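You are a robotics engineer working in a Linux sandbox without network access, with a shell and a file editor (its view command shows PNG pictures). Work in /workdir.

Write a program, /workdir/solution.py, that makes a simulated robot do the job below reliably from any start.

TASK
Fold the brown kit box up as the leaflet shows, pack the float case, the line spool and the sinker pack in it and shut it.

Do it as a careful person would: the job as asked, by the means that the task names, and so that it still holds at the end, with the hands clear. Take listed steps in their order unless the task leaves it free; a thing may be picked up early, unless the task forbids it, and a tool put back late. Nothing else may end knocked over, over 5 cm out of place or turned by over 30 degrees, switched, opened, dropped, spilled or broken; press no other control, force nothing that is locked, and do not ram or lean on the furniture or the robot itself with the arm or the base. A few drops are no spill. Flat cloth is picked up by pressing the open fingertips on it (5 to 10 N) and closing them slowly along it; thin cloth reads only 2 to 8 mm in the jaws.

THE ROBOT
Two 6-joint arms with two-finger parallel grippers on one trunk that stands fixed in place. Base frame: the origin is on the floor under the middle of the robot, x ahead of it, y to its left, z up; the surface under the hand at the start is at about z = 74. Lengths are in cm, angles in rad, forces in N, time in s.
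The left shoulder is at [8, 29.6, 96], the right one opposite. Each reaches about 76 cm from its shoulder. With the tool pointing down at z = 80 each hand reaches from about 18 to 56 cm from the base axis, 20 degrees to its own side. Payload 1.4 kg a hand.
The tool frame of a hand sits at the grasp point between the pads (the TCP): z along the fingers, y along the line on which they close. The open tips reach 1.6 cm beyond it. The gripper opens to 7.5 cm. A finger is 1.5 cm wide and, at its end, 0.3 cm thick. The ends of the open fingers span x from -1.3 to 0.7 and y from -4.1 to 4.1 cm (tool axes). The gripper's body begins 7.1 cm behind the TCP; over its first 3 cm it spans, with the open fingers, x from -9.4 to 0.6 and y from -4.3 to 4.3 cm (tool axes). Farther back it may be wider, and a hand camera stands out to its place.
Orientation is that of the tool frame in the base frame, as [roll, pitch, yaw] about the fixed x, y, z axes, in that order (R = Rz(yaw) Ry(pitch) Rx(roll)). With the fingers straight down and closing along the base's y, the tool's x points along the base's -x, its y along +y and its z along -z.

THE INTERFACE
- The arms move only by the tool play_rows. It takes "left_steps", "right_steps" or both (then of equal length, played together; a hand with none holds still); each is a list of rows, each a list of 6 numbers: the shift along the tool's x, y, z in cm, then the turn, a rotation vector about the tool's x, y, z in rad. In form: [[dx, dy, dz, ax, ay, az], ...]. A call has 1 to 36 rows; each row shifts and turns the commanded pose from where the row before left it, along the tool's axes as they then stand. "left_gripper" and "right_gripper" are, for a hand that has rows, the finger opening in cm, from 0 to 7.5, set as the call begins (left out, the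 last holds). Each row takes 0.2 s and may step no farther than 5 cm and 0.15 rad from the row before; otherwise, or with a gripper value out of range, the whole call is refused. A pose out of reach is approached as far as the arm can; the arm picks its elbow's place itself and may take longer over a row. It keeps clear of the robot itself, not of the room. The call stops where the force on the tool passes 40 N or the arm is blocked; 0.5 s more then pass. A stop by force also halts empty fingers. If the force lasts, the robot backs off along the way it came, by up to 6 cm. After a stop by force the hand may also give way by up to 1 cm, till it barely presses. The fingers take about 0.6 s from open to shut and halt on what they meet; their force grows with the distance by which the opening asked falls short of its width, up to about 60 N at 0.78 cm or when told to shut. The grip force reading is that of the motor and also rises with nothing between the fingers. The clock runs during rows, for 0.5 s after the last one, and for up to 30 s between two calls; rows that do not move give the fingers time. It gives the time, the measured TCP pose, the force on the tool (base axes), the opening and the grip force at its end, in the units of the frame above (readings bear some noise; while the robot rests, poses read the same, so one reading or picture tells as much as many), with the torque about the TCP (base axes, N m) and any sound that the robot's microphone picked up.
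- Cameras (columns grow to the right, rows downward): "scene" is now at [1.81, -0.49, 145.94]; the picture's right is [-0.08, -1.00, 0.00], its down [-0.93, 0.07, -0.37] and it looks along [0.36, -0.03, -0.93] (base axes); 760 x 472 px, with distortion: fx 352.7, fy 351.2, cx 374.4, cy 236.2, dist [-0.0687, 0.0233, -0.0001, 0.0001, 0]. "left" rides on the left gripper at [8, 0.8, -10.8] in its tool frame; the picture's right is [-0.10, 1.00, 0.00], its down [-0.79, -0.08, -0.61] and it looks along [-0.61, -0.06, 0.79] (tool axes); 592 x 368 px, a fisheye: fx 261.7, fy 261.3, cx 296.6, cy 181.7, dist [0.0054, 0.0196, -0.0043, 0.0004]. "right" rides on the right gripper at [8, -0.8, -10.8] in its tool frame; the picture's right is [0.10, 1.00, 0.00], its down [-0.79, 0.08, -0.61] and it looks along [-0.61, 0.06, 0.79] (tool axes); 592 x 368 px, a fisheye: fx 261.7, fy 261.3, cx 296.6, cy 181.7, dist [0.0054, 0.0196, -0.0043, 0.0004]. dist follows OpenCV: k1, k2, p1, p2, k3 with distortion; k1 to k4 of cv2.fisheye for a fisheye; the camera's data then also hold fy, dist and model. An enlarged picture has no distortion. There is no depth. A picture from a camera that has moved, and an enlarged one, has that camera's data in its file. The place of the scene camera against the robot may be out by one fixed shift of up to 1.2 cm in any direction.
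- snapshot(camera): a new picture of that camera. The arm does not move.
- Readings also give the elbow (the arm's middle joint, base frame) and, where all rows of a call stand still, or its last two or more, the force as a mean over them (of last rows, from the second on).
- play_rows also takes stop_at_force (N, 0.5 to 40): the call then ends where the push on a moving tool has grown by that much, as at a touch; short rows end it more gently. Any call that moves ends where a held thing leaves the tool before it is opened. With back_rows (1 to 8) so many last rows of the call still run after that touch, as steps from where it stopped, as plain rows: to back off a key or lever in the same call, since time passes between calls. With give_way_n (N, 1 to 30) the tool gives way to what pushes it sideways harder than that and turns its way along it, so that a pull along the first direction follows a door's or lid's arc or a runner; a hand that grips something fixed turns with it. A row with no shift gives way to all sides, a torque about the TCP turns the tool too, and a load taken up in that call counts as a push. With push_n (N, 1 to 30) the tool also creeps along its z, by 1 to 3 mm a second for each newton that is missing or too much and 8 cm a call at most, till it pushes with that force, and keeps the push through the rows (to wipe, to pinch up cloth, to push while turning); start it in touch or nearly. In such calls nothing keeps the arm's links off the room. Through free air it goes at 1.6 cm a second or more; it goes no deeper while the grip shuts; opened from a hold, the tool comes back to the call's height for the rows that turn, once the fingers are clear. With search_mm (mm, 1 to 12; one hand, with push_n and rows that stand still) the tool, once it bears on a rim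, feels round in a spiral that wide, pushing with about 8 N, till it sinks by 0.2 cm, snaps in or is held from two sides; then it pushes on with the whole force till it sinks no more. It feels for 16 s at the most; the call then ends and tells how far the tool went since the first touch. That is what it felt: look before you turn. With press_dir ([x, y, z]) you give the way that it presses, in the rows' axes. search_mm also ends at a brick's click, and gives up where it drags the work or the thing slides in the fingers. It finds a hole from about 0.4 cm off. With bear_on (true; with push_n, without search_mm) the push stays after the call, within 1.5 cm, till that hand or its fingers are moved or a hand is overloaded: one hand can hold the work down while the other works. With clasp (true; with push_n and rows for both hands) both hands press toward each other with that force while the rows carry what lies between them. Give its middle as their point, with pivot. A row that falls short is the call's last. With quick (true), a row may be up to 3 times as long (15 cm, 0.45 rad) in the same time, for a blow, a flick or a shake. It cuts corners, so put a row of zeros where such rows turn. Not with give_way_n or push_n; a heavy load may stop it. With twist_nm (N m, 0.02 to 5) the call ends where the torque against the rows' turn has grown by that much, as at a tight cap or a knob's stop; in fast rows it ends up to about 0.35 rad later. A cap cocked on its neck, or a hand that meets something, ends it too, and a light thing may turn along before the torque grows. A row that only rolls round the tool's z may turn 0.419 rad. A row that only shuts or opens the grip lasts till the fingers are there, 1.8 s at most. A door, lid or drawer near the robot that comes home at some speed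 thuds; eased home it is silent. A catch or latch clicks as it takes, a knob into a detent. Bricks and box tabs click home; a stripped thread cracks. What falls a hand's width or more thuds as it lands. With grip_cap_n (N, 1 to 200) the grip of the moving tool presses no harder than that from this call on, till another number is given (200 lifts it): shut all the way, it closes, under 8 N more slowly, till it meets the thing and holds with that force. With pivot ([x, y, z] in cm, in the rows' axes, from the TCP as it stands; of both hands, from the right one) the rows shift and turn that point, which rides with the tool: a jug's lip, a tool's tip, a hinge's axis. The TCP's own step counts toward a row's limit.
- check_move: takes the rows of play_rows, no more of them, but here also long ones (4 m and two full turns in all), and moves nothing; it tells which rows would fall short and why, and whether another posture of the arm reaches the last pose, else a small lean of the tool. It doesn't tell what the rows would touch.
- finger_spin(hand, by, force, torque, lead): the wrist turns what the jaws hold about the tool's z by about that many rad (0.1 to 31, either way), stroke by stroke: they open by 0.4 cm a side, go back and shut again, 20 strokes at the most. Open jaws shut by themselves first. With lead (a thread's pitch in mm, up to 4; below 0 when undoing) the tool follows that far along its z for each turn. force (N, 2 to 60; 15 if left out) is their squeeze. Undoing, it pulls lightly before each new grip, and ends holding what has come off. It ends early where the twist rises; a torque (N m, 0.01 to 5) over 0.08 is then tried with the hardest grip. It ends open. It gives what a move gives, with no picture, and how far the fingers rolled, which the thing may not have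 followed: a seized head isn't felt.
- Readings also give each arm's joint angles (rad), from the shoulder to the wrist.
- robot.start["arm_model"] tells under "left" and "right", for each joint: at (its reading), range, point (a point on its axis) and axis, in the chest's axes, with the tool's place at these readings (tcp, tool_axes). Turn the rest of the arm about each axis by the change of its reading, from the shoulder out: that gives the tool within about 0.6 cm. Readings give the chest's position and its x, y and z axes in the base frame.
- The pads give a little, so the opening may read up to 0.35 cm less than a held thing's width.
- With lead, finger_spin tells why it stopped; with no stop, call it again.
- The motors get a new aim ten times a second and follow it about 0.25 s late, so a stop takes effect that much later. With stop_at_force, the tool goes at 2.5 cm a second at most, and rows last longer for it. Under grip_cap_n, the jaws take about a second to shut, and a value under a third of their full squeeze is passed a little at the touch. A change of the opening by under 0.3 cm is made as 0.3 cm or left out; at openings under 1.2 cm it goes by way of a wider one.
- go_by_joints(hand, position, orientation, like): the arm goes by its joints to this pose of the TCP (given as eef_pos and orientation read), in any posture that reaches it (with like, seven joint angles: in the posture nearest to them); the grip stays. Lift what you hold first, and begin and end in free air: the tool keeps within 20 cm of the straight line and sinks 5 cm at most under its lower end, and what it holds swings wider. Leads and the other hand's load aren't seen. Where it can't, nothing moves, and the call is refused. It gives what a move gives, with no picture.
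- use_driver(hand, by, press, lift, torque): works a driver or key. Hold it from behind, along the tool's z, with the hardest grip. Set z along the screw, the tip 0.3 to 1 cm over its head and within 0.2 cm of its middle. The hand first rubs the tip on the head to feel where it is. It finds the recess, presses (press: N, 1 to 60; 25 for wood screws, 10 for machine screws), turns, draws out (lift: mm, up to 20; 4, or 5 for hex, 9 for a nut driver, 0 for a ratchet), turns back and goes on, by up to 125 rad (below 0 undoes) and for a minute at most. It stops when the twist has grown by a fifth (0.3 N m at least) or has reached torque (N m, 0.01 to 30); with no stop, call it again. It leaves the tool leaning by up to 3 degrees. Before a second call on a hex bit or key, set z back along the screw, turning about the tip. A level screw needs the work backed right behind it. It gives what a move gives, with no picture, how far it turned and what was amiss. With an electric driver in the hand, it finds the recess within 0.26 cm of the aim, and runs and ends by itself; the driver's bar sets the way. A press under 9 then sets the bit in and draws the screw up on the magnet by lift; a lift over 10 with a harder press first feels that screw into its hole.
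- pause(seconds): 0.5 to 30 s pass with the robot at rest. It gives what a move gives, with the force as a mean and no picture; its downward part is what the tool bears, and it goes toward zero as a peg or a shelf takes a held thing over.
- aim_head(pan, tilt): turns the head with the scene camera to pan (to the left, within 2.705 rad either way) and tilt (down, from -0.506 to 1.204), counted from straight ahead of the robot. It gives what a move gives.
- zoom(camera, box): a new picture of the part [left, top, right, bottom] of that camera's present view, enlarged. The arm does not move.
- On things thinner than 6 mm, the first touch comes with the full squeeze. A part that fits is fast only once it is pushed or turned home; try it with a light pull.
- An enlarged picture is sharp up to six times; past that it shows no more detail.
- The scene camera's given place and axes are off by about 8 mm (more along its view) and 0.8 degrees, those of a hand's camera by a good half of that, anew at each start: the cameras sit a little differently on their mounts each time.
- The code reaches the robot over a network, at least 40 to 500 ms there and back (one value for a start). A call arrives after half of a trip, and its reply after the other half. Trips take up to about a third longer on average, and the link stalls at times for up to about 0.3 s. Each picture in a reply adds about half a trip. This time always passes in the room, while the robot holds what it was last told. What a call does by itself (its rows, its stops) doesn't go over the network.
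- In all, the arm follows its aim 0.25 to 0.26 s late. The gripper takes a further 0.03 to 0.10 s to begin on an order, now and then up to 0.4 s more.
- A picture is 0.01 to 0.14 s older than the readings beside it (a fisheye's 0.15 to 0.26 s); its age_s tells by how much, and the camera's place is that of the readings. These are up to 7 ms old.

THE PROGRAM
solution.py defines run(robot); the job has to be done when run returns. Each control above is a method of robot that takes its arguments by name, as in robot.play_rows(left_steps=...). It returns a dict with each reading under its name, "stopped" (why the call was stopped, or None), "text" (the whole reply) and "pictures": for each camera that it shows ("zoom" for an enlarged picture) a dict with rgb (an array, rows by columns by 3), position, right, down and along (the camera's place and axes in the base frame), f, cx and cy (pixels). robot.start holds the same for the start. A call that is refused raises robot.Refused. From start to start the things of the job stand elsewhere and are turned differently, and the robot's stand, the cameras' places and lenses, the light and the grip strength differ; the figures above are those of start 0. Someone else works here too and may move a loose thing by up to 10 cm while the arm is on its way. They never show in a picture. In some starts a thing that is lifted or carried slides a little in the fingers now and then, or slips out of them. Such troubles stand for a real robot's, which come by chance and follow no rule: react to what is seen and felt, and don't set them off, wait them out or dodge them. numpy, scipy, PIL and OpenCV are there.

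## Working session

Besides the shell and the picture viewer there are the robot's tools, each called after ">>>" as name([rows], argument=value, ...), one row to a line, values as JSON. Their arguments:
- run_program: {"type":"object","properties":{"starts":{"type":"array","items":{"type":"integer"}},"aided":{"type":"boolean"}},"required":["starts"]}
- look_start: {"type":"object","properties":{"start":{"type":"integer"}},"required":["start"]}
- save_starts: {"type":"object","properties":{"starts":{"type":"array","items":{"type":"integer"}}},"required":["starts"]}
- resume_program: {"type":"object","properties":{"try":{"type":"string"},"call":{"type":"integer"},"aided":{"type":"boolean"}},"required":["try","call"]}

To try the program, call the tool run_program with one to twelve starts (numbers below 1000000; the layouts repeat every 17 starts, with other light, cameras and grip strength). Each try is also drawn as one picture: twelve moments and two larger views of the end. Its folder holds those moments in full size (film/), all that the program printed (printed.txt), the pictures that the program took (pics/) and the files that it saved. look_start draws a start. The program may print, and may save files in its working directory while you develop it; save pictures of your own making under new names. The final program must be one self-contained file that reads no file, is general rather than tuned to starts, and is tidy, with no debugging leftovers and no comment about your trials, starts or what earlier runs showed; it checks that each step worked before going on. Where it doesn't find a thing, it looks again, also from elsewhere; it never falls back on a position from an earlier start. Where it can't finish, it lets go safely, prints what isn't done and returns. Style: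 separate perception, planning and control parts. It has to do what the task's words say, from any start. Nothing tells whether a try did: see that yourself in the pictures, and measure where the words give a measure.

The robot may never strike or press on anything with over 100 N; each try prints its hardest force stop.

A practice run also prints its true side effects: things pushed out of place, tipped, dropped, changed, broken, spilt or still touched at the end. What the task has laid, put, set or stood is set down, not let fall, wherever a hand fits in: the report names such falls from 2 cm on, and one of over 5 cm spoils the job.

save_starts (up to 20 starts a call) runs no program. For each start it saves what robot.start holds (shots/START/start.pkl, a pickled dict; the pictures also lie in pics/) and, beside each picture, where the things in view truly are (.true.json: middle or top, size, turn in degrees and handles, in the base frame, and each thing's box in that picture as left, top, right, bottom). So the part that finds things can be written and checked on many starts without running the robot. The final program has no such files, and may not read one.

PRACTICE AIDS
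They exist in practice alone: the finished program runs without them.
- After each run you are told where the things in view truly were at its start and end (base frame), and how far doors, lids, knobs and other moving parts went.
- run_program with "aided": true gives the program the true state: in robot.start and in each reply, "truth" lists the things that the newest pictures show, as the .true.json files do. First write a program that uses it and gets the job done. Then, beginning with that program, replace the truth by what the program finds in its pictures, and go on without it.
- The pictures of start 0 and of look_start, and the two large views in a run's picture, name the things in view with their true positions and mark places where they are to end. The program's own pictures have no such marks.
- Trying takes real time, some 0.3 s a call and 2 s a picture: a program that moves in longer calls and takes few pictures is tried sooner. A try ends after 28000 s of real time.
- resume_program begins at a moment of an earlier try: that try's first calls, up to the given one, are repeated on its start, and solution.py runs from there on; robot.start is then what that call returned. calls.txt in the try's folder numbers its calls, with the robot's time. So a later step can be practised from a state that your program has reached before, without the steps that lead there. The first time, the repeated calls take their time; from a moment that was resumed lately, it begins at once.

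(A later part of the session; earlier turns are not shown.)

```bash
cd /workdir; ls; wc -l src/*.py dev/*.py; cat src/a_geom.py src/b_box.py
```

```text
dev
old
pics
runs
shots
solution.py
src
start0
tmp
    85 src/a_geom.py
   125 src/b_box.py
   115 src/c_vision.py
   108 src/d_kin.py
   485 src/e_plan.py
    97 src/f_arm.py
    20 src/g_eyes.py
    68 src/h_job.py
   143 src/i_steps.py
     4 dev/addcal.py
     5 dev/data.py
    82 dev/dbg.py
    38 dev/e1.py
    23 dev/e2.py
    27 dev/e3.py
    30 dev/e4.py
    33 dev/e5.py
    12 dev/e6.py
    23 dev/e7.py
    33 dev/e8.py
    30 dev/e9.py
    28 dev/kin0.py
    79 dev/lib0.py
    11 dev/mont.py
    15 dev/off.py
     1 dev/start0.py
    20 dev/t1.py
    22 dev/t10.py
    11 dev/t11.py
    15 dev/t12.py
    25 dev/t13.py
    18 dev/t14.py
    10 dev/t15.py
    18 dev/t2.py
    11 dev/t3.py
    15 dev/t4.py
     8 dev/t5.py
    14 dev/t6.py
     7 dev/t7.py
     6 dev/t8.py
    14 dev/t9.py
    26 dev/util.py
    53 dev/vis0.py
     7 dev/x1.py
    34 dev/x2.py
    22 dev/x3.py
    33 dev/x4.py
    27 dev/x5.py
     9 dev/x6.py
     9 dev/x7.py
  2154 total
import functools
import itertools

import cv2
import numpy as np
from scipy.ndimage import map_coordinates
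from scipy.optimize import least_squares
from scipy.spatial.transform import Rotation

# ======================================================================================
# Geometry helpers.  A pose is a pair (position, rotation matrix); lengths are in cm.
# ======================================================================================

HANDS = ("left", "right")
UP = np.array([0.0, 0.0, 1.0])
TABLE_Z = 74.0


class Trouble(Exception):
    """A step could not be done or did not have its effect."""


def other(hand):
    return "right" if hand == "left" else "left"


def vec(*values):
    return np.array(values, float)


def cross(a, b):
    return vec(a[1] * b[2] - a[2] * b[1], a[2] * b[0] - a[0] * b[2], a[0] * b[1] - a[1] * b[0])


def unit(v):
    return np.asarray(v, float) / np.linalg.norm(v)


def sind(degrees):
    return np.sin(np.radians(degrees))


def cosd(degrees):
    return np.cos(np.radians(degrees))


def rot(w):
    """Rotation matrix of a rotation vector."""
    return cv2.Rodrigues(np.asarray(w, float))[0]


def turn(axis, degrees):
    return rot(unit(axis) * np.radians(degrees))


def rotvec(R):
    return Rotation.from_matrix(R).as_rotvec()


def frame(z, x):
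    """Rotation whose z axis is `z` and whose x axis is as near to `x` as can be."""
    z = unit(z)
    x = unit(np.asarray(x, float) - z * (z @ x))
    return np.array([x, cross(z, x), z]).T


def straight(a, b, step=3.0, angle=0.12, rows=1):
    """Evenly spaced poses from `a` (left out) to `b`."""
    w = rotvec(a[1].T @ b[1])
    n = max(rows, int(np.ceil(max(np.linalg.norm(b[0] - a[0]) / step, np.linalg.norm(w) / angle))))
    return [(a[0] + (b[0] - a[0]) * i / n, a[1] @ rot(w * i / n)) for i in range(1, n + 1)]


def tool_at(point, R, on_tool=(0.0, 0.0, 1.6)):
    """Tool pose that brings the tool's point `on_tool` (default: the fingertips) to `point`."""
    return np.asarray(point, float) - R @ np.asarray(on_tool, float), R


def shifted(pose, by):
    return pose[0] + by, pose[1]


def backed(pose, distance):
    return pose[0] - distance * pose[1][:, 2], pose[1]


# ======================================================================================
# The kit box.  Its frame: origin on the table under the base's middle, v toward the lid,
# u across, z up.  Panels are given as they lie in the flat blank; angles are in degrees.
# ======================================================================================

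CARD = 0.3


def _panels():
    """name -> (parent, a point of the crease, direction away from the crease, outline)."""
    def mirrored(half):
        return half + [(-u, v) for u, v in half[::-1]]

    table = {
        "base": (None, (0, 0), (0, 1), mirrored([(8.65, -8.15), (8.65, 8.15)])),
        "front": ("base", (0, -8.15), (0, -1), mirrored([(8.8, -13.25), (8.8, -8.15)])),
        "top": ("front", (0, -13.25), (0, -1), mirrored([(8.4, -13.93), (8.4, -13.25)])),
        "inner": ("top", (0, -13.93), (0, -1), mirrored(
            [(3.05, -18.93), (3.15, -19.22), (6.4, -19.22), (6.5, -18.93), (8.1, -18.93), (8.4, -13.93)])),
        "back": ("base", (0, 8.15), (0, 1), mirrored([(8.65, 8.15), (8.65, 13.26)])),
        "lid": ("back", (0, 13.26), (0, 1), mirrored([(8.3, 13.26), (8.3, 28.55)])),
        "flap": ("lid", (0, 28.55), (0, 1), mirrored([(7.75, 28.55), (6.6, 33.0)])),
    }
    wall = [(8.65, -7.9), (13.77, -7.9), (13.77, 7.9), (8.65, 7.9)]
    ear = [(8.97, 7.82), (13.6, 7.82), (13.6, 11.8), (12.65, 13.8), (8.97, 13.8)]
    wing = [(8.2, 13.95), (9.3, 14.15), (10.2, 14.75), (11.4, 16.4), (12.55, 18.75), (12.55, 26.35), (8.2, 28.0)]
    for s, tag in ((1, "+"), (-1, "-")):
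        table["side" + tag] = ("base", (8.65 * s, 0), (s, 0), [(s * u, v) for u, v in wall])
        table["wing" + tag] = ("lid", (8.2 * s, 22), (s, 0), [(s * u, v) for u, v in wing])
        for e, end in ((-1, "front"), (1, "back")):
            table[f"{end} ear{tag}"] = ("side" + tag, (11.3 * s, 7.82 * e), (0, e), [(s * u, e * v) for u, v in ear])
    return {name: (parent, vec(*at, CARD / 2), vec(*out, 0), np.array(outline, float))
            for name, (parent, at, out, outline) in table.items()}


PANELS = _panels()
CREASES = [name for name in PANELS if name != "base"]


def _solid(outline):
    """A panel as half-spaces: its two faces first, then the sides of its convex hull."""
    hull = cv2.convexHull(outline.astype(np.float32))[:, 0].astype(float)
    side = np.roll(hull, -1, 0) - hull
    out = np.column_stack([side[:, 1], -side[:, 0], 0 * side[:, 0]]) / np.linalg.norm(side, axis=1)[:, None]
    return np.vstack([UP, -UP, out]), np.r_[CARD, 0, (out[:, :2] * hull).sum(1)]


SOLIDS = {name: _solid(outline) for name, (*_, outline) in PANELS.items()}


class Box:
    """Pose of the base and angles of all creases."""

    def __init__(self, origin, R, angles=None):
        self.origin, self.R = np.asarray(origin, float), R
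        self.angles = dict(angles or dict.fromkeys(CREASES, 0.0))
        self.placed = {"base": (self.origin, R)}

    @classmethod
    def on_table(cls, x, y, yaw, angles=None):
        return cls((x, y, TABLE_Z), turn(UP, yaw), angles)

    @property
    def yaw(self):
        return np.degrees(np.arctan2(self.R[1, 0] - self.R[0, 1], self.R[0, 0] + self.R[1, 1]))

    def point(self, *uvz):
        return self.origin + self.R @ vec(*uvz)

    def way(self, *uvz):
        return self.R @ vec(*uvz)

    def local(self, points):
        return (points - self.origin) @ self.R

    def folded(self, angles):
        return Box(self.origin, self.R, {**self.angles, **angles})

    def moved(self, by=(0, 0, 0), R=np.eye(3), about=None):
        about = self.origin if about is None else about
        return Box(about + R @ (self.origin - about) + by, R @ self.R, self.angles)

    def place(self, name):
        """The shift and rotation that take a panel from the flat blank to where it is."""
        if name not in self.placed:
            parent, at, out, _ = PANELS[name]
            shift, R = self.place(parent)
            folded = R @ rot(vec(out[1], -out[0], 0) * np.radians(self.angles[name]))
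            self.placed[name] = (shift + R @ at - folded @ at, folded)
        return self.placed[name]

    @property
    def placements(self):
        return {name: self.place(name) for name in PANELS}

    def on_panel(self, panel, u, v, z=CARD / 2):
        shift, R = self.place(panel)
        return shift + R @ vec(u, v, z)

    def corners(self):
        return np.vstack([shift + PANELS[name][3] @ R[:, :2].T for name, (shift, R) in self.placements.items()])

    def distance(self, points, without=()):
        """Roughly how far each point is from the nearest panel."""
        return np.min([((points - shift) @ (R @ SOLIDS[name][0].T) - SOLIDS[name][1]).max(1)
                       for name, (shift, R) in self.placements.items() if name not in without], 0)

    def carried(self, before, after):
        """This box after the rigid motion that takes the base of `before` to that of `after`."""
        return self.moved(after.origin - before.origin, after.R @ before.R.T, before.origin)

    def toward(self, goal, share):
        R = rot(rotvec(goal.R @ self.R.T) * share) @ self.R
        return Box(self.origin + (goal.origin - self.origin) * share, R,
                   {name: a + (goal.angles[name] - a) * share for name, a in self.angles.items()})

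    def levelled(self):
        return Box.on_table(*self.origin[:2], self.yaw, self.angles)

    def rolled(self, side, degrees):
        """Tipped on the table about a line along v, so that the given side goes up."""
        low = "side+" if side * degrees < 0 else "side-"
        u = (13.77 if degrees > 0 and self.angles[low] < 20 else 8.8) * (1 if low == "side+" else -1)
        return self.moved(R=turn(self.way(0, -side, 0), degrees), about=self.point(u, 0, 0))
```

```bash
cd /workdir; cat src/e_plan.py
```

```text
# ======================================================================================
# Planning: reach and clearance
# ======================================================================================

PLATE_X, PLATE_Z = 16.8, 87.5      # front edge and middle height of the plate that carries the arms
TABLE_DEPTH = 43.0                 # free depth of the table, up to the leaflet
FINGER = np.array([(x, 0, z) for x, z in ((0, 1.2), (0.2, -0.6), (-2.3, -0.6), (0.2, -2.4), (-2, -2.4), (-4.1, -2.4),
                                          (0.2, -4.8), (-3, -4.8), (-6.5, -4.8))])
HAND = np.array([(x, y, z, 1.0) for x in (-8.4, -5.7, -3.1, -0.4) for y in (-3.3, 0, 3.3) for z in (-8.1, -10.5)]
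                + [(8, 0, -10.8, 2.0), (5.5, 0, -12.5, 1.3), (2.5, 0, -12.5, 1.3), (-4.4, 0, -13, 3.5), (-4.4, 0, -16.6, 4.3)])
PARKED = {hand: (vec(24, 42 * s, 100), frame(-UP, vec(-1, 0, 0))) for hand, s in zip(HANDS, (1, -1))}
IMPOSSIBLE = 9.0
OVERFOLD = 144
CARRIED = {"back": 0, "lid": 20, "flap": 32}       # the lid's posture while the flap serves as a handle
LOWERED = {"back": 0, "lid": 4, "flap": 44}
SIDE = {1: "side+", -1: "side-"}


class Stance:
    """An arm with its tool at a pose, as a set of balls; the fingers come first."""

    def __init__(self, kinematics, pose, opening, touching=()):
        self.kinematics, self.pose, self.opening, self.touching = kinematics, pose, opening, touching
        self.joints, self.room = kinematics.solve(pose)

    def balls(self):
        shoulder, elbow, wrist = self.kinematics.chain(self.joints)[1][1:4]
        side = vec(0, self.opening / 2 + 0.2, 0)
        on_tool = np.vstack([FINGER + side, FINGER - side, HAND[:, :3]])
        centres = np.vstack([self.pose[0] + on_tool @ self.pose[1].T,
                             np.linspace(wrist, elbow, 6), np.linspace(elbow, shoulder, 5)[1:4]])
        return centres, np.r_[[0.4] * 2 * len(FINGER), HAND[:, 3], 4.8, 3.8, 3.8, 4.0, 5.0, 5.8, 4.5, 4.2, 4.2]


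class Room:
    """The table, what lies on it, and the arms above it."""

    def __init__(self, kinematics, edge, items):
        self.kinematics, self.edge, self.items = kinematics, edge, items

    def stance(self, hand, pose, opening=0.3, *touching):
        return Stance(self.kinematics[hand], pose, opening, touching)

    def holding(self, grip, box):
        return self.stance(grip.hand, grip.pose(box), 0.3, grip.panel)

    def reaching(self, grip, box, steep, back=0.0):
        return self.stance(grip.hand, backed(grip.steep(box, steep), back), grip.opening(steep), grip.panel)

    def crowding(self, box):
        """How near the box comes to the items, the leaflet and the table's edge: 0 is clear, 1 is in touch."""
        gap = min(box.distance(item.outline()).min() for item in self.items.values())
        x, _, z = box.corners().T
        plate = np.maximum(x - PLATE_X, PLATE_Z - 2 - z).min()
        return max(0.0, 1 - min(gap, plate, self.edge + TABLE_DEPTH - x.max()) / 3, 1 - (box.origin[0] - self.edge - 3) / 5)

    def strain(self, box, stance, beside=None):
        """How tight a stance is: 0 is easy, 1 is at a limit or in touch with something."""
        worst = 1 - stance.room / 0.2
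        if worst >= 1:
            return worst
        centres, radii = stance.balls
        x, z = centres[:, 0], centres[:, 2]
        fingers, hand = 2 * len(FINGER), 2 * len(FINGER) + len(HAND)
        plate = np.hypot(np.maximum(x - PLATE_X, 0), np.maximum(abs(z - PLATE_Z) - 1.5, 0))
        gaps = np.minimum(plate, self.edge + TABLE_DEPTH + np.maximum(z - TABLE_Z, 0) / 5 - x)[:hand + 2]
        free = fingers if stance.touching else 0
        gaps[free:] = np.minimum(gaps, z[:hand + 2] - TABLE_Z)[free:]
        for item in self.items.values():
            if item.name not in stance.touching:
                gaps = np.minimum(gaps, item.distance(centres[:hand + 2]))
        gaps = np.minimum(gaps, np.r_[box.distance(centres[:fingers], stance.touching) + bool(free),
                                      box.distance(centres[fingers:hand + 2])])
        worst = max(worst, 1 - (gaps - radii[:hand + 2]).min() / 2)
        if beside is not None:
            others, other_radii = beside.balls
            apart = np.linalg.norm(centres[:, None] - others, axis=2) - radii[:, None] - other_radii
            worst = max(worst, 1 - (apart.min() - 1) / 4)
        return max(worst, 0.0)

    def worst(self, moments):
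        """The cost of the tightest of several (box, stance[, the other arm's stance]) moments."""
        worst = 0.0
        for moment in moments:
            worst = max(worst, self.strain(*moment))
            if worst > 0.85:
                return IMPOSSIBLE
        return worst + 2 * worst ** 3


def sweep(kinematics, a, b, step=3.5):
    """Poses from `a` (left out) to `b` along which the joints turn evenly."""
    qa, qb = kinematics.solve(a)[0], kinematics.solve(b)[0]
    n = max(1, int(np.ceil(max(abs(qb - qa).max() / 0.11, np.linalg.norm(b[0] - a[0]) / step))))
    return [kinematics.pose(qa + (qb - qa) * i / n) for i in range(1, n)] + [b]


def route(room, box, hand, a, b, opening, beside):
    """Poses that take a hand from `a` to `b` through free air."""
    kinematics, rng = room.kinematics[hand], np.random.default_rng(0)

    def strain(pose):
        stance = room.stance(hand, pose, opening)
        stance.room *= 2.5
        return room.strain(box, stance, beside)

    def exits(end):
        """Short straight moves away from an end of the route that are no tighter than the end."""
        limit, found = max(0.5, strain(end) + 0.1), [[]]
        for way in (UP, -end[1][:, 2]):
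            line = list(itertools.takewhile(lambda pose: strain(pose) < limit,
                                            (shifted(end, way * 3 * i) for i in range(1, 8))))
            found += [line[:n] for n in (1, 2, 4, 7) if n <= len(line)]
        return found

    def length(poses):
        joints = [kinematics.solve(pose)[0] for pose in poses]
        return sum(max(abs(s - q).max() / 0.11, np.linalg.norm(t[0] - p[0]) / 3.5)
                   for p, t, q, s in zip(poses, poses[1:], joints, joints[1:]))

    middle = (kinematics.solve(a)[0] + kinematics.solve(b)[0]) / 2
    detours = [kinematics.pose(np.clip(middle + rng.normal(0, 0.45, 6), *(kinematics.limits + (0.15, -0.15)).T))
               for _ in range(60)]
    detours = [[]] + [[pose] for pose in detours if strain(pose) < 0.2][:12]
    options = []
    for out, back, detour in itertools.product(exits(a), exits(b), detours):
        keys = [([a] + out)[-1], *detour, ([b] + back)[-1]]
        options.append((len(out) + len(back) + length(keys) + 8 * len(detour), out, keys, back))
    for limit in (0.45, 0.8):
        for _, out, keys, back in sorted(options, key=lambda option: option[0])[:150]:
            poses = [pose for p, q in zip(keys, keys[1:]) for pose in sweep(kinematics, p, q)]
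            if all(strain(poses[i]) < limit for i in rng.permutation(len(poses) - 1)):
                return out + poses + back[-2::-1] + [b] * bool(back)
    raise Trouble(f"no free way for the {hand} hand")


def cheapest(options, rate, what=None):
    """The (cost, option) of least total, from (cost, option) pairs and a rating that adds to the cost."""
    best = (IMPOSSIBLE, None)
    for cost, option in sorted(options, key=lambda pair: pair[0]):
        if cost >= best[0]:
            break
        best = min(best, (cost + rate(option), option), key=lambda pair: pair[0])
    if what and best[1] is None:
        raise Trouble(f"no way to {what}")
    return best


class Item:
    """A thing to pack, lying flat."""

    SIZES = {"float case": (12.5, 4.2, 1.8), "line spool": (5.4, 5.4, 1.7), "sinker pack": (5.8, 4.4, 1.8)}

    def __init__(self, name, x, y, yaw):
        self.name, self.size, self.yaw = name, vec(*self.SIZES[name]), yaw
        self.centre, self.R = vec(x, y, TABLE_Z + self.size[2] / 2), turn(UP, yaw)

    def outline(self):
        grid = np.array(list(itertools.product(np.linspace(-0.5, 0.5, 5), (-0.5, 0.5), (-0.5, 0.5))))
        return self.centre + (grid * self.size) @ self.R.T

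    def distance(self, points):
        return np.linalg.norm(np.maximum(abs((points - self.centre) @ self.R) - self.size / 2, 0), axis=1)


# ======================================================================================
# Planning: grips on the box
# ======================================================================================

class Grip:
    """Jaws on the two faces of a panel.  They come over the free edge at `edge` (flat blank's u, v),
    which faces `outward`, lean by `lean` along that edge, and reach `depth` into the panel."""

    EDGES = {"side": (13.77, 0), "wing": (12.55, 22.5), "flap": (0, 33.0), "inne": (0, -18.93), "fron": (13.6, -11.3),
             "back": (13.6, 11.3)}

    def __init__(self, hand, panel, along, lean, facing, depth=2.3):
        self.hand, self.panel, self.along, self.lean, self.facing, self.depth = hand, panel, along, lean, facing, depth
        side = {"+": 1, "-": -1}.get(panel[-1], 0)
        self.outward = vec(side, 0, 0) if side else PANELS[panel][2]
        sideways = cross(self.outward, UP)
        self.edge = vec(*self.EDGES[panel[:4]], CARD / 2) * (side or 1, 1, 1) + along * sideways
        self.R = frame(-self.outward * cosd(lean) - sideways * sind(lean), sideways * facing)

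    def __repr__(self):
        return f"{self.hand} {self.panel} along {self.along} lean {self.lean} facing {self.facing}"

    def pose(self, box):
        shift, R = box.place(self.panel)
        return tool_at(shift + R @ (self.edge - self.depth * self.outward), R @ self.R)

    @staticmethod
    def opening(steep):
        return 7.5 if steep > 10 else 4.0

    def steep(self, box, by):
        """The pose with the open jaws round the edge, the hand standing `by` degrees steeper than the panel."""
        if "ear" in self.panel:
            return self.pose(box.folded({self.panel: box.angles[self.panel] + by}))
        shift, R = box.place(self.panel)
        Q = R @ turn(cross(self.outward, UP), by)
        return tool_at(shift + R @ self.edge + Q @ (UP * by / 35 - self.depth * self.outward), Q @ self.R)


def orientations(leans=(-40, -20, 0, 20, 40), rolls=range(0, 360, 45)):
    """(cost, rotation) pairs of a hand that points more or less down."""
    for ahead, left, roll in itertools.product(leans, leans, rolls):
        down = -vec(np.tan(np.radians(ahead)), np.tan(np.radians(left)), 1)
        yield np.hypot(ahead, left) / 80, frame(down, vec(cosd(roll), sind(roll), 0))


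class Fork:
    """A hand on the box's middle line whose jaws close along v; it leans by `lean` toward +u."""

    def __init__(self, hand, lean, facing):
        self.hand, self.lean, self.facing = hand, lean, facing

    def __repr__(self):
        return f"{self.hand} fork lean {self.lean} facing {self.facing}"

    @classmethod
    def options(cls, hand):
        return [(abs(lean) / 50, cls(hand, lean, facing)) for lean in range(-30, 31, 10) for facing in (1, -1)]

    def on_tool(self, toward_lid):
        """The lower corner of a fingertip that stands so far from the middle of the jaws."""
        return vec(0.05 + 0.5 * np.clip(self.lean * self.facing / 4, -1, 1), -self.facing * toward_lid, 1.6)

    def pose(self, box, point, tilt, toward_lid):
        """The pose with that fingertip at `point`, the hand tilted toward the front by `tilt`."""
        across = box.way(1, 0, 0)
        R = turn(across, tilt) @ frame(box.way(-sind(self.lean), 0, -cosd(self.lean)), across * self.facing)
        return tool_at(point, R, self.on_tool(toward_lid))


class Lift:
    """Raises an end of the flat blank by friction, with the outer finger's pad against the cut edge."""

    OPENING = 3.0

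    def __init__(self, fork):
        self.fork, self.on_tool = fork, fork.on_tool(self.END * self.OPENING / 2)

    def pose(self, box, angle, beyond=0.0, height=0.0):
        point = self.bent(box, angle).on_panel(self.PANEL, 0, self.edge(angle) + self.END * beyond, 0)
        return self.fork.pose(box, point + height * UP, self.tilt(angle), self.END * self.OPENING / 2)

    def moments(self, room, box, beside=None):
        for angle, height in ((self.TOP, 0), (0, 5), (0, 0), (self.TOP / 2, 0)):
            stance = room.stance(self.fork.hand, self.pose(box, angle, height=height), self.OPENING, self.PANEL, "top")
            yield self.bent(box, angle), stance, beside


class LidLift(Lift):
    PANEL, END, TOP, LET_GO = "flap", 1, 44, 18

    @staticmethod
    def bent(box, angle):
        return box.folded({"back": 5 * sind(3 * angle), "lid": angle, "flap": 0.1 * angle})

    @staticmethod
    def edge(angle):
        return 33.0

    @staticmethod
    def tilt(angle):
        return 0.8 * angle - 7

    @staticmethod
    def push(angle):
        """The force along the panel, and that across it."""
        return 7, 1.5 * min(1, angle / 10)


class FrontLift(Lift):
    PANEL, END, TOP, LET_GO = "inner", -1, 112, 58

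    @staticmethod
    def bent(box, angle):
        bend = np.interp(angle, (0, 20, 100, 112), (0, 6, 10, 22))
        return box.folded({"front": angle - bend, "top": bend, "inner": bend})

    @staticmethod
    def edge(angle):
        return np.interp(angle, (20, 80), (-18.93, -17.7))

    @staticmethod
    def tilt(angle):
        return 12

    @staticmethod
    def push(angle):
        return np.interp(angle, (0, 10, 30, 70), (8, 6, 3, 0)), np.interp(angle, (0, 15, 100, 112), (0, 3, 4, 7))


class RollOver:
    """Rolls the inner wall over with one finger, while the other finger comes to back the front wall."""

    OPENING, CONTACT = 4.8, -17.1

    def __init__(self, fork):
        self.fork, self.on_tool = fork, fork.on_tool(self.OPENING / 2 + 0.2)

    @staticmethod
    def bent(box, share):
        """From the box as it stands (0), by the upright front wall (1), to the level inner wall (2)."""
        ends = {"front": (90, 90), "top": (15, 45), "inner": (15, 45)}
        return box.folded({name: np.interp(share, (0, 1, 2), (box.angles[name], *ends[name])) for name in ends})

    def pose(self, box, share, off=0.0):
        point = self.bent(box, share).on_panel("inner", 0, self.CONTACT, -off)
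        return self.fork.pose(box, point, np.interp(share, (1, 2), (42, 30)), self.OPENING / 2 + 0.2)

    def astride(self, box, tilt, height, opening):
        return self.fork.pose(box, box.point(0, -8.3, height), tilt, -opening / 2)

    def moments(self, room, box, beside=None):
        hand, walls = self.fork.hand, ("inner", "top", "front")
        yield self.bent(box, 2), room.stance(hand, self.astride(box, 0, 2.3, 3.5), 3.5, *walls), beside
        for share, off in ((0, 3), (1, 0), (2, 0)):
            yield self.bent(box, share), room.stance(hand, self.pose(box, share, off), self.OPENING, *walls), beside


# ======================================================================================
# Planning: the steps
# ======================================================================================

def places(room, box, near, shifts=(-9, -6, -3, 0, 3, 6, 9, 12, -12), turns=(0, -15, 15)):
    """(cost, box) pairs of free places on the table round the place `near`."""
    for dx, dy, turned in itertools.product(shifts, shifts, turns):
        place = Box.on_table(near.origin[0] + dx, near.origin[1] + dy, near.yaw + turned, box.angles)
        crowding = room.crowding(place)
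        if crowding < 0.8 or dx == dy == turned == 0:
            yield crowding + np.hypot(dx, dy) / 30 + abs(turned) / 100, place


def middle(room, box):
    """The place at which both hands reach the box best."""
    return Box.on_table(max(39, room.edge + 8), box.origin[1], 180 * round(box.yaw / 180))


def lid_hand(box):
    return "right" if box.way(0, 1, 0)[1] < 0 else "left"


def handle_options(hand):
    return [(abs(lean) / 50 + (45 - steep) / 60, (Grip(hand, "flap", 0, lean, facing), steep))
            for lean in (-30, -15, 0, 15, 30) for facing in (1, -1) for steep in (25, 35)]


def rate_taking(room, box, grip, steep):
    return room.worst((box, room.reaching(grip, box, steep, back)) for back in (4, 0))


def pressing(room, hand, box, R, height=0.0):
    return room.stance(hand, tool_at(box.point(0, 0, height), R), 0, "base")


def plan_lid_lift(room, box):
    """Where to slide the blank first, how to hold its base there, and how to lift its lid."""
    hand, found = lid_hand(box), {}

    def rate_place(place):
        crowding = max(room.crowding(LidLift.bent(place, angle)) for angle in (20, 32, LidLift.TOP))
        cost, fork = cheapest(Fork.options(hand), lambda fork: room.worst(LidLift(fork).moments(room, place)))
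        cost += cheapest(handle_options(hand), lambda option: rate_taking(room, place.folded({"lid": 17}), *option))[0]
        if cost >= IMPOSSIBLE or crowding > 0.85:
            return IMPOSSIBLE
        raised, beside, _ = next(LidLift(fork).moments(room, place))
        effort, R = cheapest(orientations(), lambda R: room.worst(
            [(raised, pressing(room, other(hand), place, R), beside),
             *((box, pressing(room, other(hand), box, R, height)) for height in (0, 5))]))
        found[place] = R, LidLift(fork)
        return cost + effort / 2

    options = [(cost + 0.4 * (np.linalg.norm(place.origin - box.origin) > 1), place)
               for cost, place in places(room, box, box, turns=(0,))]
    place = cheapest(options, rate_place, "lift the lid")[1]
    return (place, *found[place])


def plan_front(room, box, hand, options):
    """At which of the places, and how, a hand folds the front wall while the other holds the base down."""
    found = {}

    def rate_place(place):
        raised = place.folded({"front": 50, "top": 5, "inner": 5})
        cost, fork = cheapest(Fork.options(hand), lambda fork: room.worst(
            itertools.chain(RollOver(fork).moments(room, raised), FrontLift(fork).moments(room, place))))
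        if fork is None:
            return IMPOSSIBLE
        near = [next(RollOver(fork).moments(room, raised)), next(FrontLift(fork).moments(room, place))]
        effort, R = cheapest(orientations(), lambda R: room.worst(
            [*((state, pressing(room, other(hand), place, R), beside) for state, beside, _ in near),
             (place, pressing(room, other(hand), place, R, 7))]))
        found[place] = R, fork
        return cost + effort / 2

    place = cheapest(options, rate_place, "fold the front wall")[1]
    return (place, *found[place])


def plan_side_wall(room, box, handle, side):
    """Where the handle hand shows a side wall to the other hand, and how the two then fold it.

    Returns the box's place, the grip, how steeply it is taken, and the box's roll at the begin and end."""
    panel, hand = SIDE[side], other(handle.hand)

    @functools.cache
    def rolled(place, degrees):
        state = place.rolled(side, degrees)
        holding = room.holding(handle, state)
        return state, holding, max(room.worst([(state, holding)]), IMPOSSIBLE * (room.crowding(state) > 1))

    @functools.cache
    def rate_pose(place, grip, roll, angle, steep, back):
        state, holding, strain = rolled(place, roll)
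        state = state.folded({panel: angle})
        stance = room.reaching(grip, state, steep, back) if back or steep else room.holding(grip, state)
        return IMPOSSIBLE if strain >= IMPOSSIBLE else max(strain, room.worst([(state, stance, holding)]))

    def rate(option):
        place, grip, steep, up, down = option
        worst, begin = 0.0, box.angles[panel]
        for moment in ((down, OVERFOLD, 0, 0), (up, begin, steep, 4), (up, begin, steep, 0),
                       ((up + down) / 2, 85, 0, 4), ((up + down) / 2, 85, 0, 0)):
            worst = max(worst, rate_pose(place, grip, *moment))
            if worst >= IMPOSSIBLE:
                break
        return worst

    grips = [Grip(hand, panel, -lean / 10, lean, facing) for lean in (-30, -15, 0, 15, 30) for facing in (1, -1)]
    options = [(cost + abs(grip.lean) / 100 + (up - down) / 120 + (steep - 35) / 50, (place, grip, steep, up, down))
               for cost, place in places(room, box, middle(room, box)) for grip in grips
               for up, steep in ((15, 35), (15, 45), (30, 45), (45, 45)) for down in (0, -20, -40)]
    return cheapest(options, rate, "fold the " + panel)[1]


def plan_ear(room, box, handle, ear, top):
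    """Where the handle hand holds the box, and how the other hand rolls an ear in to `top` degrees."""
    hand = other(handle.hand)
    away = np.sign(PANELS[ear][2] @ cross(vec(*PANELS[ear][1][:1], 0, 0), UP))

    @functools.cache
    def held(place):
        holding = room.holding(handle, place)
        return holding, room.worst([(place, holding)])

    def rate(option):
        place, grip, steep = option
        holding, strain = held(place)
        if strain >= IMPOSSIBLE:
            return IMPOSSIBLE
        folded = (place.folded({ear: angle}) for angle in (top, 45, 90))
        return max(strain, room.worst(itertools.chain(
            ((place, room.reaching(grip, place, steep, back), holding) for back in (0, 4)),
            ((state, room.holding(grip, state), holding) for state in folded))))

    # Jaws whose slanted side faces the crease lean away from it, so as not to touch the wall.
    grips = [(lean / 100, Grip(hand, ear, 0.2 * away, lean * away, -away, 2.0)) for lean in (0, 15)]
    grips += [(abs(lean - 20) / 100, Grip(hand, ear, 0.5 * away, lean * away, away, 1.7)) for lean in (10, 20, 30)]
    here = (room.crowding(box) - 0.1, box)
    options = [(cost + extra + steep / 100, (place, grip, steep))
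               for cost, place in [here, *places(room, box, middle(room, box), (-6, -3, 0, 3, 6, 9), (0, -15, 15, -30, 30))]
               for extra, grip in grips for steep in (0, 25)]
    return cheapest(options, rate, "fold the " + ear)[1]


def plan_views(room, box, hand, count=7):
    """Tool poses, as unlike one another as can be, from which a hand's camera sees the flat blank."""
    rng, stances = np.random.default_rng(0), []
    for _ in range(500):
        ahead, left, roll = rng.uniform((-1.0, -1.0, 0), (1.0, 1.0, 360))
        R = frame(-vec(ahead, left, 1), vec(cosd(roll), sind(roll), 0))
        along = R @ vec(-0.61, 0, 0.79)
        eye = box.point(*rng.uniform((-8, -10), (8, 22)), 0) - along * rng.uniform(24, 30)
        stance = room.stance(hand, tool_at(eye, R, Calibration.CAMERA), 7.5)
        if along[2] < -0.55 and stance.pose[0][2] > TABLE_Z + 7 and room.strain(box, stance) < 0.1:
            stances.append(stance)
    chosen = stances[:1]
    while len(chosen) < min(count, len(stances)):
        chosen.append(max(stances, key=lambda s: min(np.linalg.norm(s.joints - t.joints) for t in chosen)))
    return [stance.pose for stance in sorted(chosen, key=lambda stance: stance.joints[5])]
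```

```bash
cd /workdir; cat src/f_arm.py src/g_eyes.py src/h_job.py
```

```text
# ======================================================================================
# Control: the arms
# ======================================================================================

class Stopped(Trouble):
    """A move ended early or fell short."""


class Arms:
    """Turns true tool poses into rows, and readings into true tool poses."""

    LAG = np.radians([0.12, 0.38, 0.18, 0.26, 0.25, 0.2])      # by which friction holds each joint back

    def __init__(self, robot):
        self.robot, self.reply = robot, robot.start
        self.kinematics = {hand: Kinematics(robot.start, hand) for hand in HANDS}
        self.calibration = {hand: Calibration(self.kinematics[hand]) for hand in HANDS}
        self.aim, self.sent, self.heading = {}, {}, {}
        for hand in HANDS:
            self.restart(hand)

    def restart(self, hand):
        self.aim[hand], self.sent[hand], self.heading[hand] = self.pose(hand), self.reading(hand), np.zeros(6)

    def recalibrate(self, calibration):
        self.calibration = calibration
        for hand, kinematics in self.kinematics.items():
            self.aim[hand], kinematics.limits = self.pose(hand), kinematics.ranges + calibration[hand].zeros[:, None]

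    def reading(self, hand):
        return (np.array(self.reply[hand + "_eef_pos"], float),
                Rotation.from_euler("xyz", self.reply[hand + "_orientation"]).as_matrix())

    def joints(self, hand):
        return np.array(self.reply[hand + "_joint angles"])[Kinematics.JOINTS]

    def pose(self, hand):
        return self.kinematics[hand].offset(self.reading(hand), self.joints(hand), self.calibration[hand].zeros)

    def tip(self, hand, on_tool=(0.0, 0.0, 1.6)):
        p, R = self.pose(hand)
        return p + R @ on_tool

    def force(self, hand):
        return np.array(self.reply[hand + "_ft_force"], float)

    def opening(self, hand):
        return self.reply[hand + "_gripper_width"]

    def squeeze(self, hand):
        return self.reply[hand + "_finger_force"]

    def rows(self, hand, poses):
        kinematics, rows = self.kinematics[hand], []
        last = kinematics.solve(self.aim[hand])[0]
        for pose in poses:
            q = kinematics.solve(pose)[0]
            self.heading[hand] = np.clip(self.heading[hand] + (q - last) / 0.004, -1, 1)
            p, R = self.sent[hand]
            goal = kinematics.offset(pose, q, self.LAG * self.heading[hand] - self.calibration[hand].zeros)
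            shift, spin = R.T @ (goal[0] - p), rotvec(R.T @ goal[1])
            shift, spin = (v * min(1.0, most / (np.linalg.norm(v) + 1e-9)) for v, most in ((shift, 4.95), (spin, 0.149)))
            rows.append([*map(float, shift), *map(float, spin)])
            self.aim[hand], self.sent[hand], last = pose, (p + R @ shift, R @ rot(spin)), q
        return rows

    def play(self, paths, grips=None, **options):
        """Take each hand through its poses, the hands in step; raises Stopped where an arm did not follow."""
        last, dense = {hand: self.aim[hand] for hand in paths}, {hand: [] for hand in paths}
        for poses in zip(*paths.values()):
            n = max(len(straight(last[hand], pose, 4.5, 0.125)) for hand, pose in zip(paths, poses))
            for hand, pose in zip(paths, poses):
                dense[hand] += straight(last[hand], pose, 4.5, 0.125, n)
                last[hand] = pose
        options.update({hand + "_gripper": float(np.clip(width, 0, 7.5)) for hand, width in (grips or {}).items()})
        for i in range(0, len(dense[hand]), 36):
            steps = {hand + "_steps": self.rows(hand, poses[i:i + 36]) for hand, poses in dense.items()}
            self.reply = self.robot.play_rows(**steps, **options)
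            short = [hand for hand in paths for key in self.reply if key.startswith(hand + " hand out of reach")]
            if self.reply["stopped"] or short:
                for hand in paths if self.reply["stopped"] else short:
                    self.restart(hand)
                raise Stopped(self.reply["stopped"] or f"{short[0]} hand out of reach")

    def follow(self, hand, poses, grip=None, **options):
        self.play({hand: poses}, None if grip is None else {hand: grip}, **options)

    def go(self, hand, pose, rows=1, step=3.0, **options):
        self.follow(hand, straight(self.aim[hand], pose, step, rows=rows), **options)

    def hold_still(self, hand, rows=2, **options):
        self.follow(hand, [self.aim[hand]] * rows, **options)

    def pushing(self, hand, pose, force, on_tool=(0.0, 0.0, 1.6)):
        return self.kinematics[hand].pushing(pose, force, pose[0] + pose[1] @ on_tool)


# ======================================================================================
# Perception: taking pictures
# ======================================================================================

class Eyes:
    """Takes pictures whose cameras are corrected by the calibration."""

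    def __init__(self, arms):
        self.arms, self.scene_error = arms, (np.zeros(3), np.eye(3))

    def picture(self, camera, part=None):
        arms = self.arms
        reply = arms.robot.zoom(camera=camera, box=part) if part else arms.robot.snapshot(camera=camera)
        picture = reply["pictures"]["zoom" if part else camera]
        shift, D = (self.scene_error if camera == "scene"
                    else arms.calibration[camera].view(arms.reading(camera), arms.joints(camera)))
        return {**picture, "position": shift + D @ picture["position"],
                **{axis: D @ picture[axis] for axis in ("right", "down", "along")}}


# ======================================================================================
# Control: handling the box
# ======================================================================================

def lowest_tip(R, opening=0.0):
    """The fingertips' lowest corner, in the tool's axes."""
    return vec(0.05 - 0.5 * np.clip(R[2, 0] * 12, -1, 1), -(opening / 2 + 0.3) * np.clip(R[2, 1] * 12, -1, 1), 1.6)


class Handling:
    """The box as it is believed to stand, the hands' grips on it, and the moves that all steps share."""

    def __init__(self, robot):
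        self.arms = Arms(robot)
        self.eyes = Eyes(self.arms)
        self.room = self.box = None
        self.grips = {}

    def beside(self, hand):
        """The stance of the other arm."""
        return self.room.stance(other(hand), self.arms.pose(other(hand)), self.arms.opening(other(hand)))

    def travel(self, hand, pose, opening):
        wide = max(opening, self.arms.opening(hand))
        path = route(self.room, self.box, hand, self.arms.aim[hand], pose, wide, self.beside(hand))
        self.arms.follow(hand, path + [pose], opening, grip_cap_n=200)

    def park(self, hand):
        if np.linalg.norm(self.arms.aim[hand][0] - PARKED[hand][0]) > 3:
            self.travel(hand, PARKED[hand], self.arms.opening(hand))

    def carry(self, *states, step=2.5, angle=0.09):
        """Take the box through the given states, with all hands that grip it."""
        boxes = []
        for goal in states:
            last = (boxes or [self.box])[-1]
            between = [last.toward(goal, share) for share in (0, 0.5, 1)]
            n = max(sum(len(straight(grip.pose(a), grip.pose(b), step, angle)) for a, b in zip(between, between[1:]))
                    for grip in self.grips.values())
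            boxes += [last.toward(goal, i / n) for i in range(1, n + 1)]
        paths = {}
        for hand, grip in self.grips.items():
            (p, R), (q, Q) = self.arms.aim[hand], grip.pose(self.box)
            fading = np.linspace(1, 0, len(boxes) + 1)[1:]
            paths[hand] = [(t + (p - q) * share, rot(rotvec(R @ Q.T) * share) @ T)
                           for (t, T), share in zip(map(grip.pose, boxes), fading)]
        self.arms.play(paths)
        self.box = boxes[-1]

    def take(self, grip, steep):
        """Pinch a panel, coming `steep` degrees steeper than it stands; the panel turns up into the jaws."""
        arms, hand = self.arms, grip.hand
        self.travel(hand, backed(grip.steep(self.box, steep), 4), grip.opening(steep))
        self.look(hand)
        arms.follow(hand, [backed(grip.steep(self.box, steep), back) for back in (4, 2.6, 1.3, 0, 0)])
        self.box = self.box.folded({grip.panel: self.box.angles[grip.panel] + steep})
        arms.go(hand, grip.pose(self.box), rows=4, grip=0, grip_cap_n=200)
        arms.hold_still(hand, 1, grip=0)
        if not 0.1 < arms.opening(hand) < 1.2:
            raise Trouble(f"the {hand} hand has missed the {grip.panel}")
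        self.grips[hand] = grip

    def release(self, hand, opening=4.0, back=4.5):
        self.arms.hold_still(hand, 1, grip=opening)
        self.grips.pop(hand, None)
        self.arms.go(hand, backed(self.arms.aim[hand], back), step=2)
```

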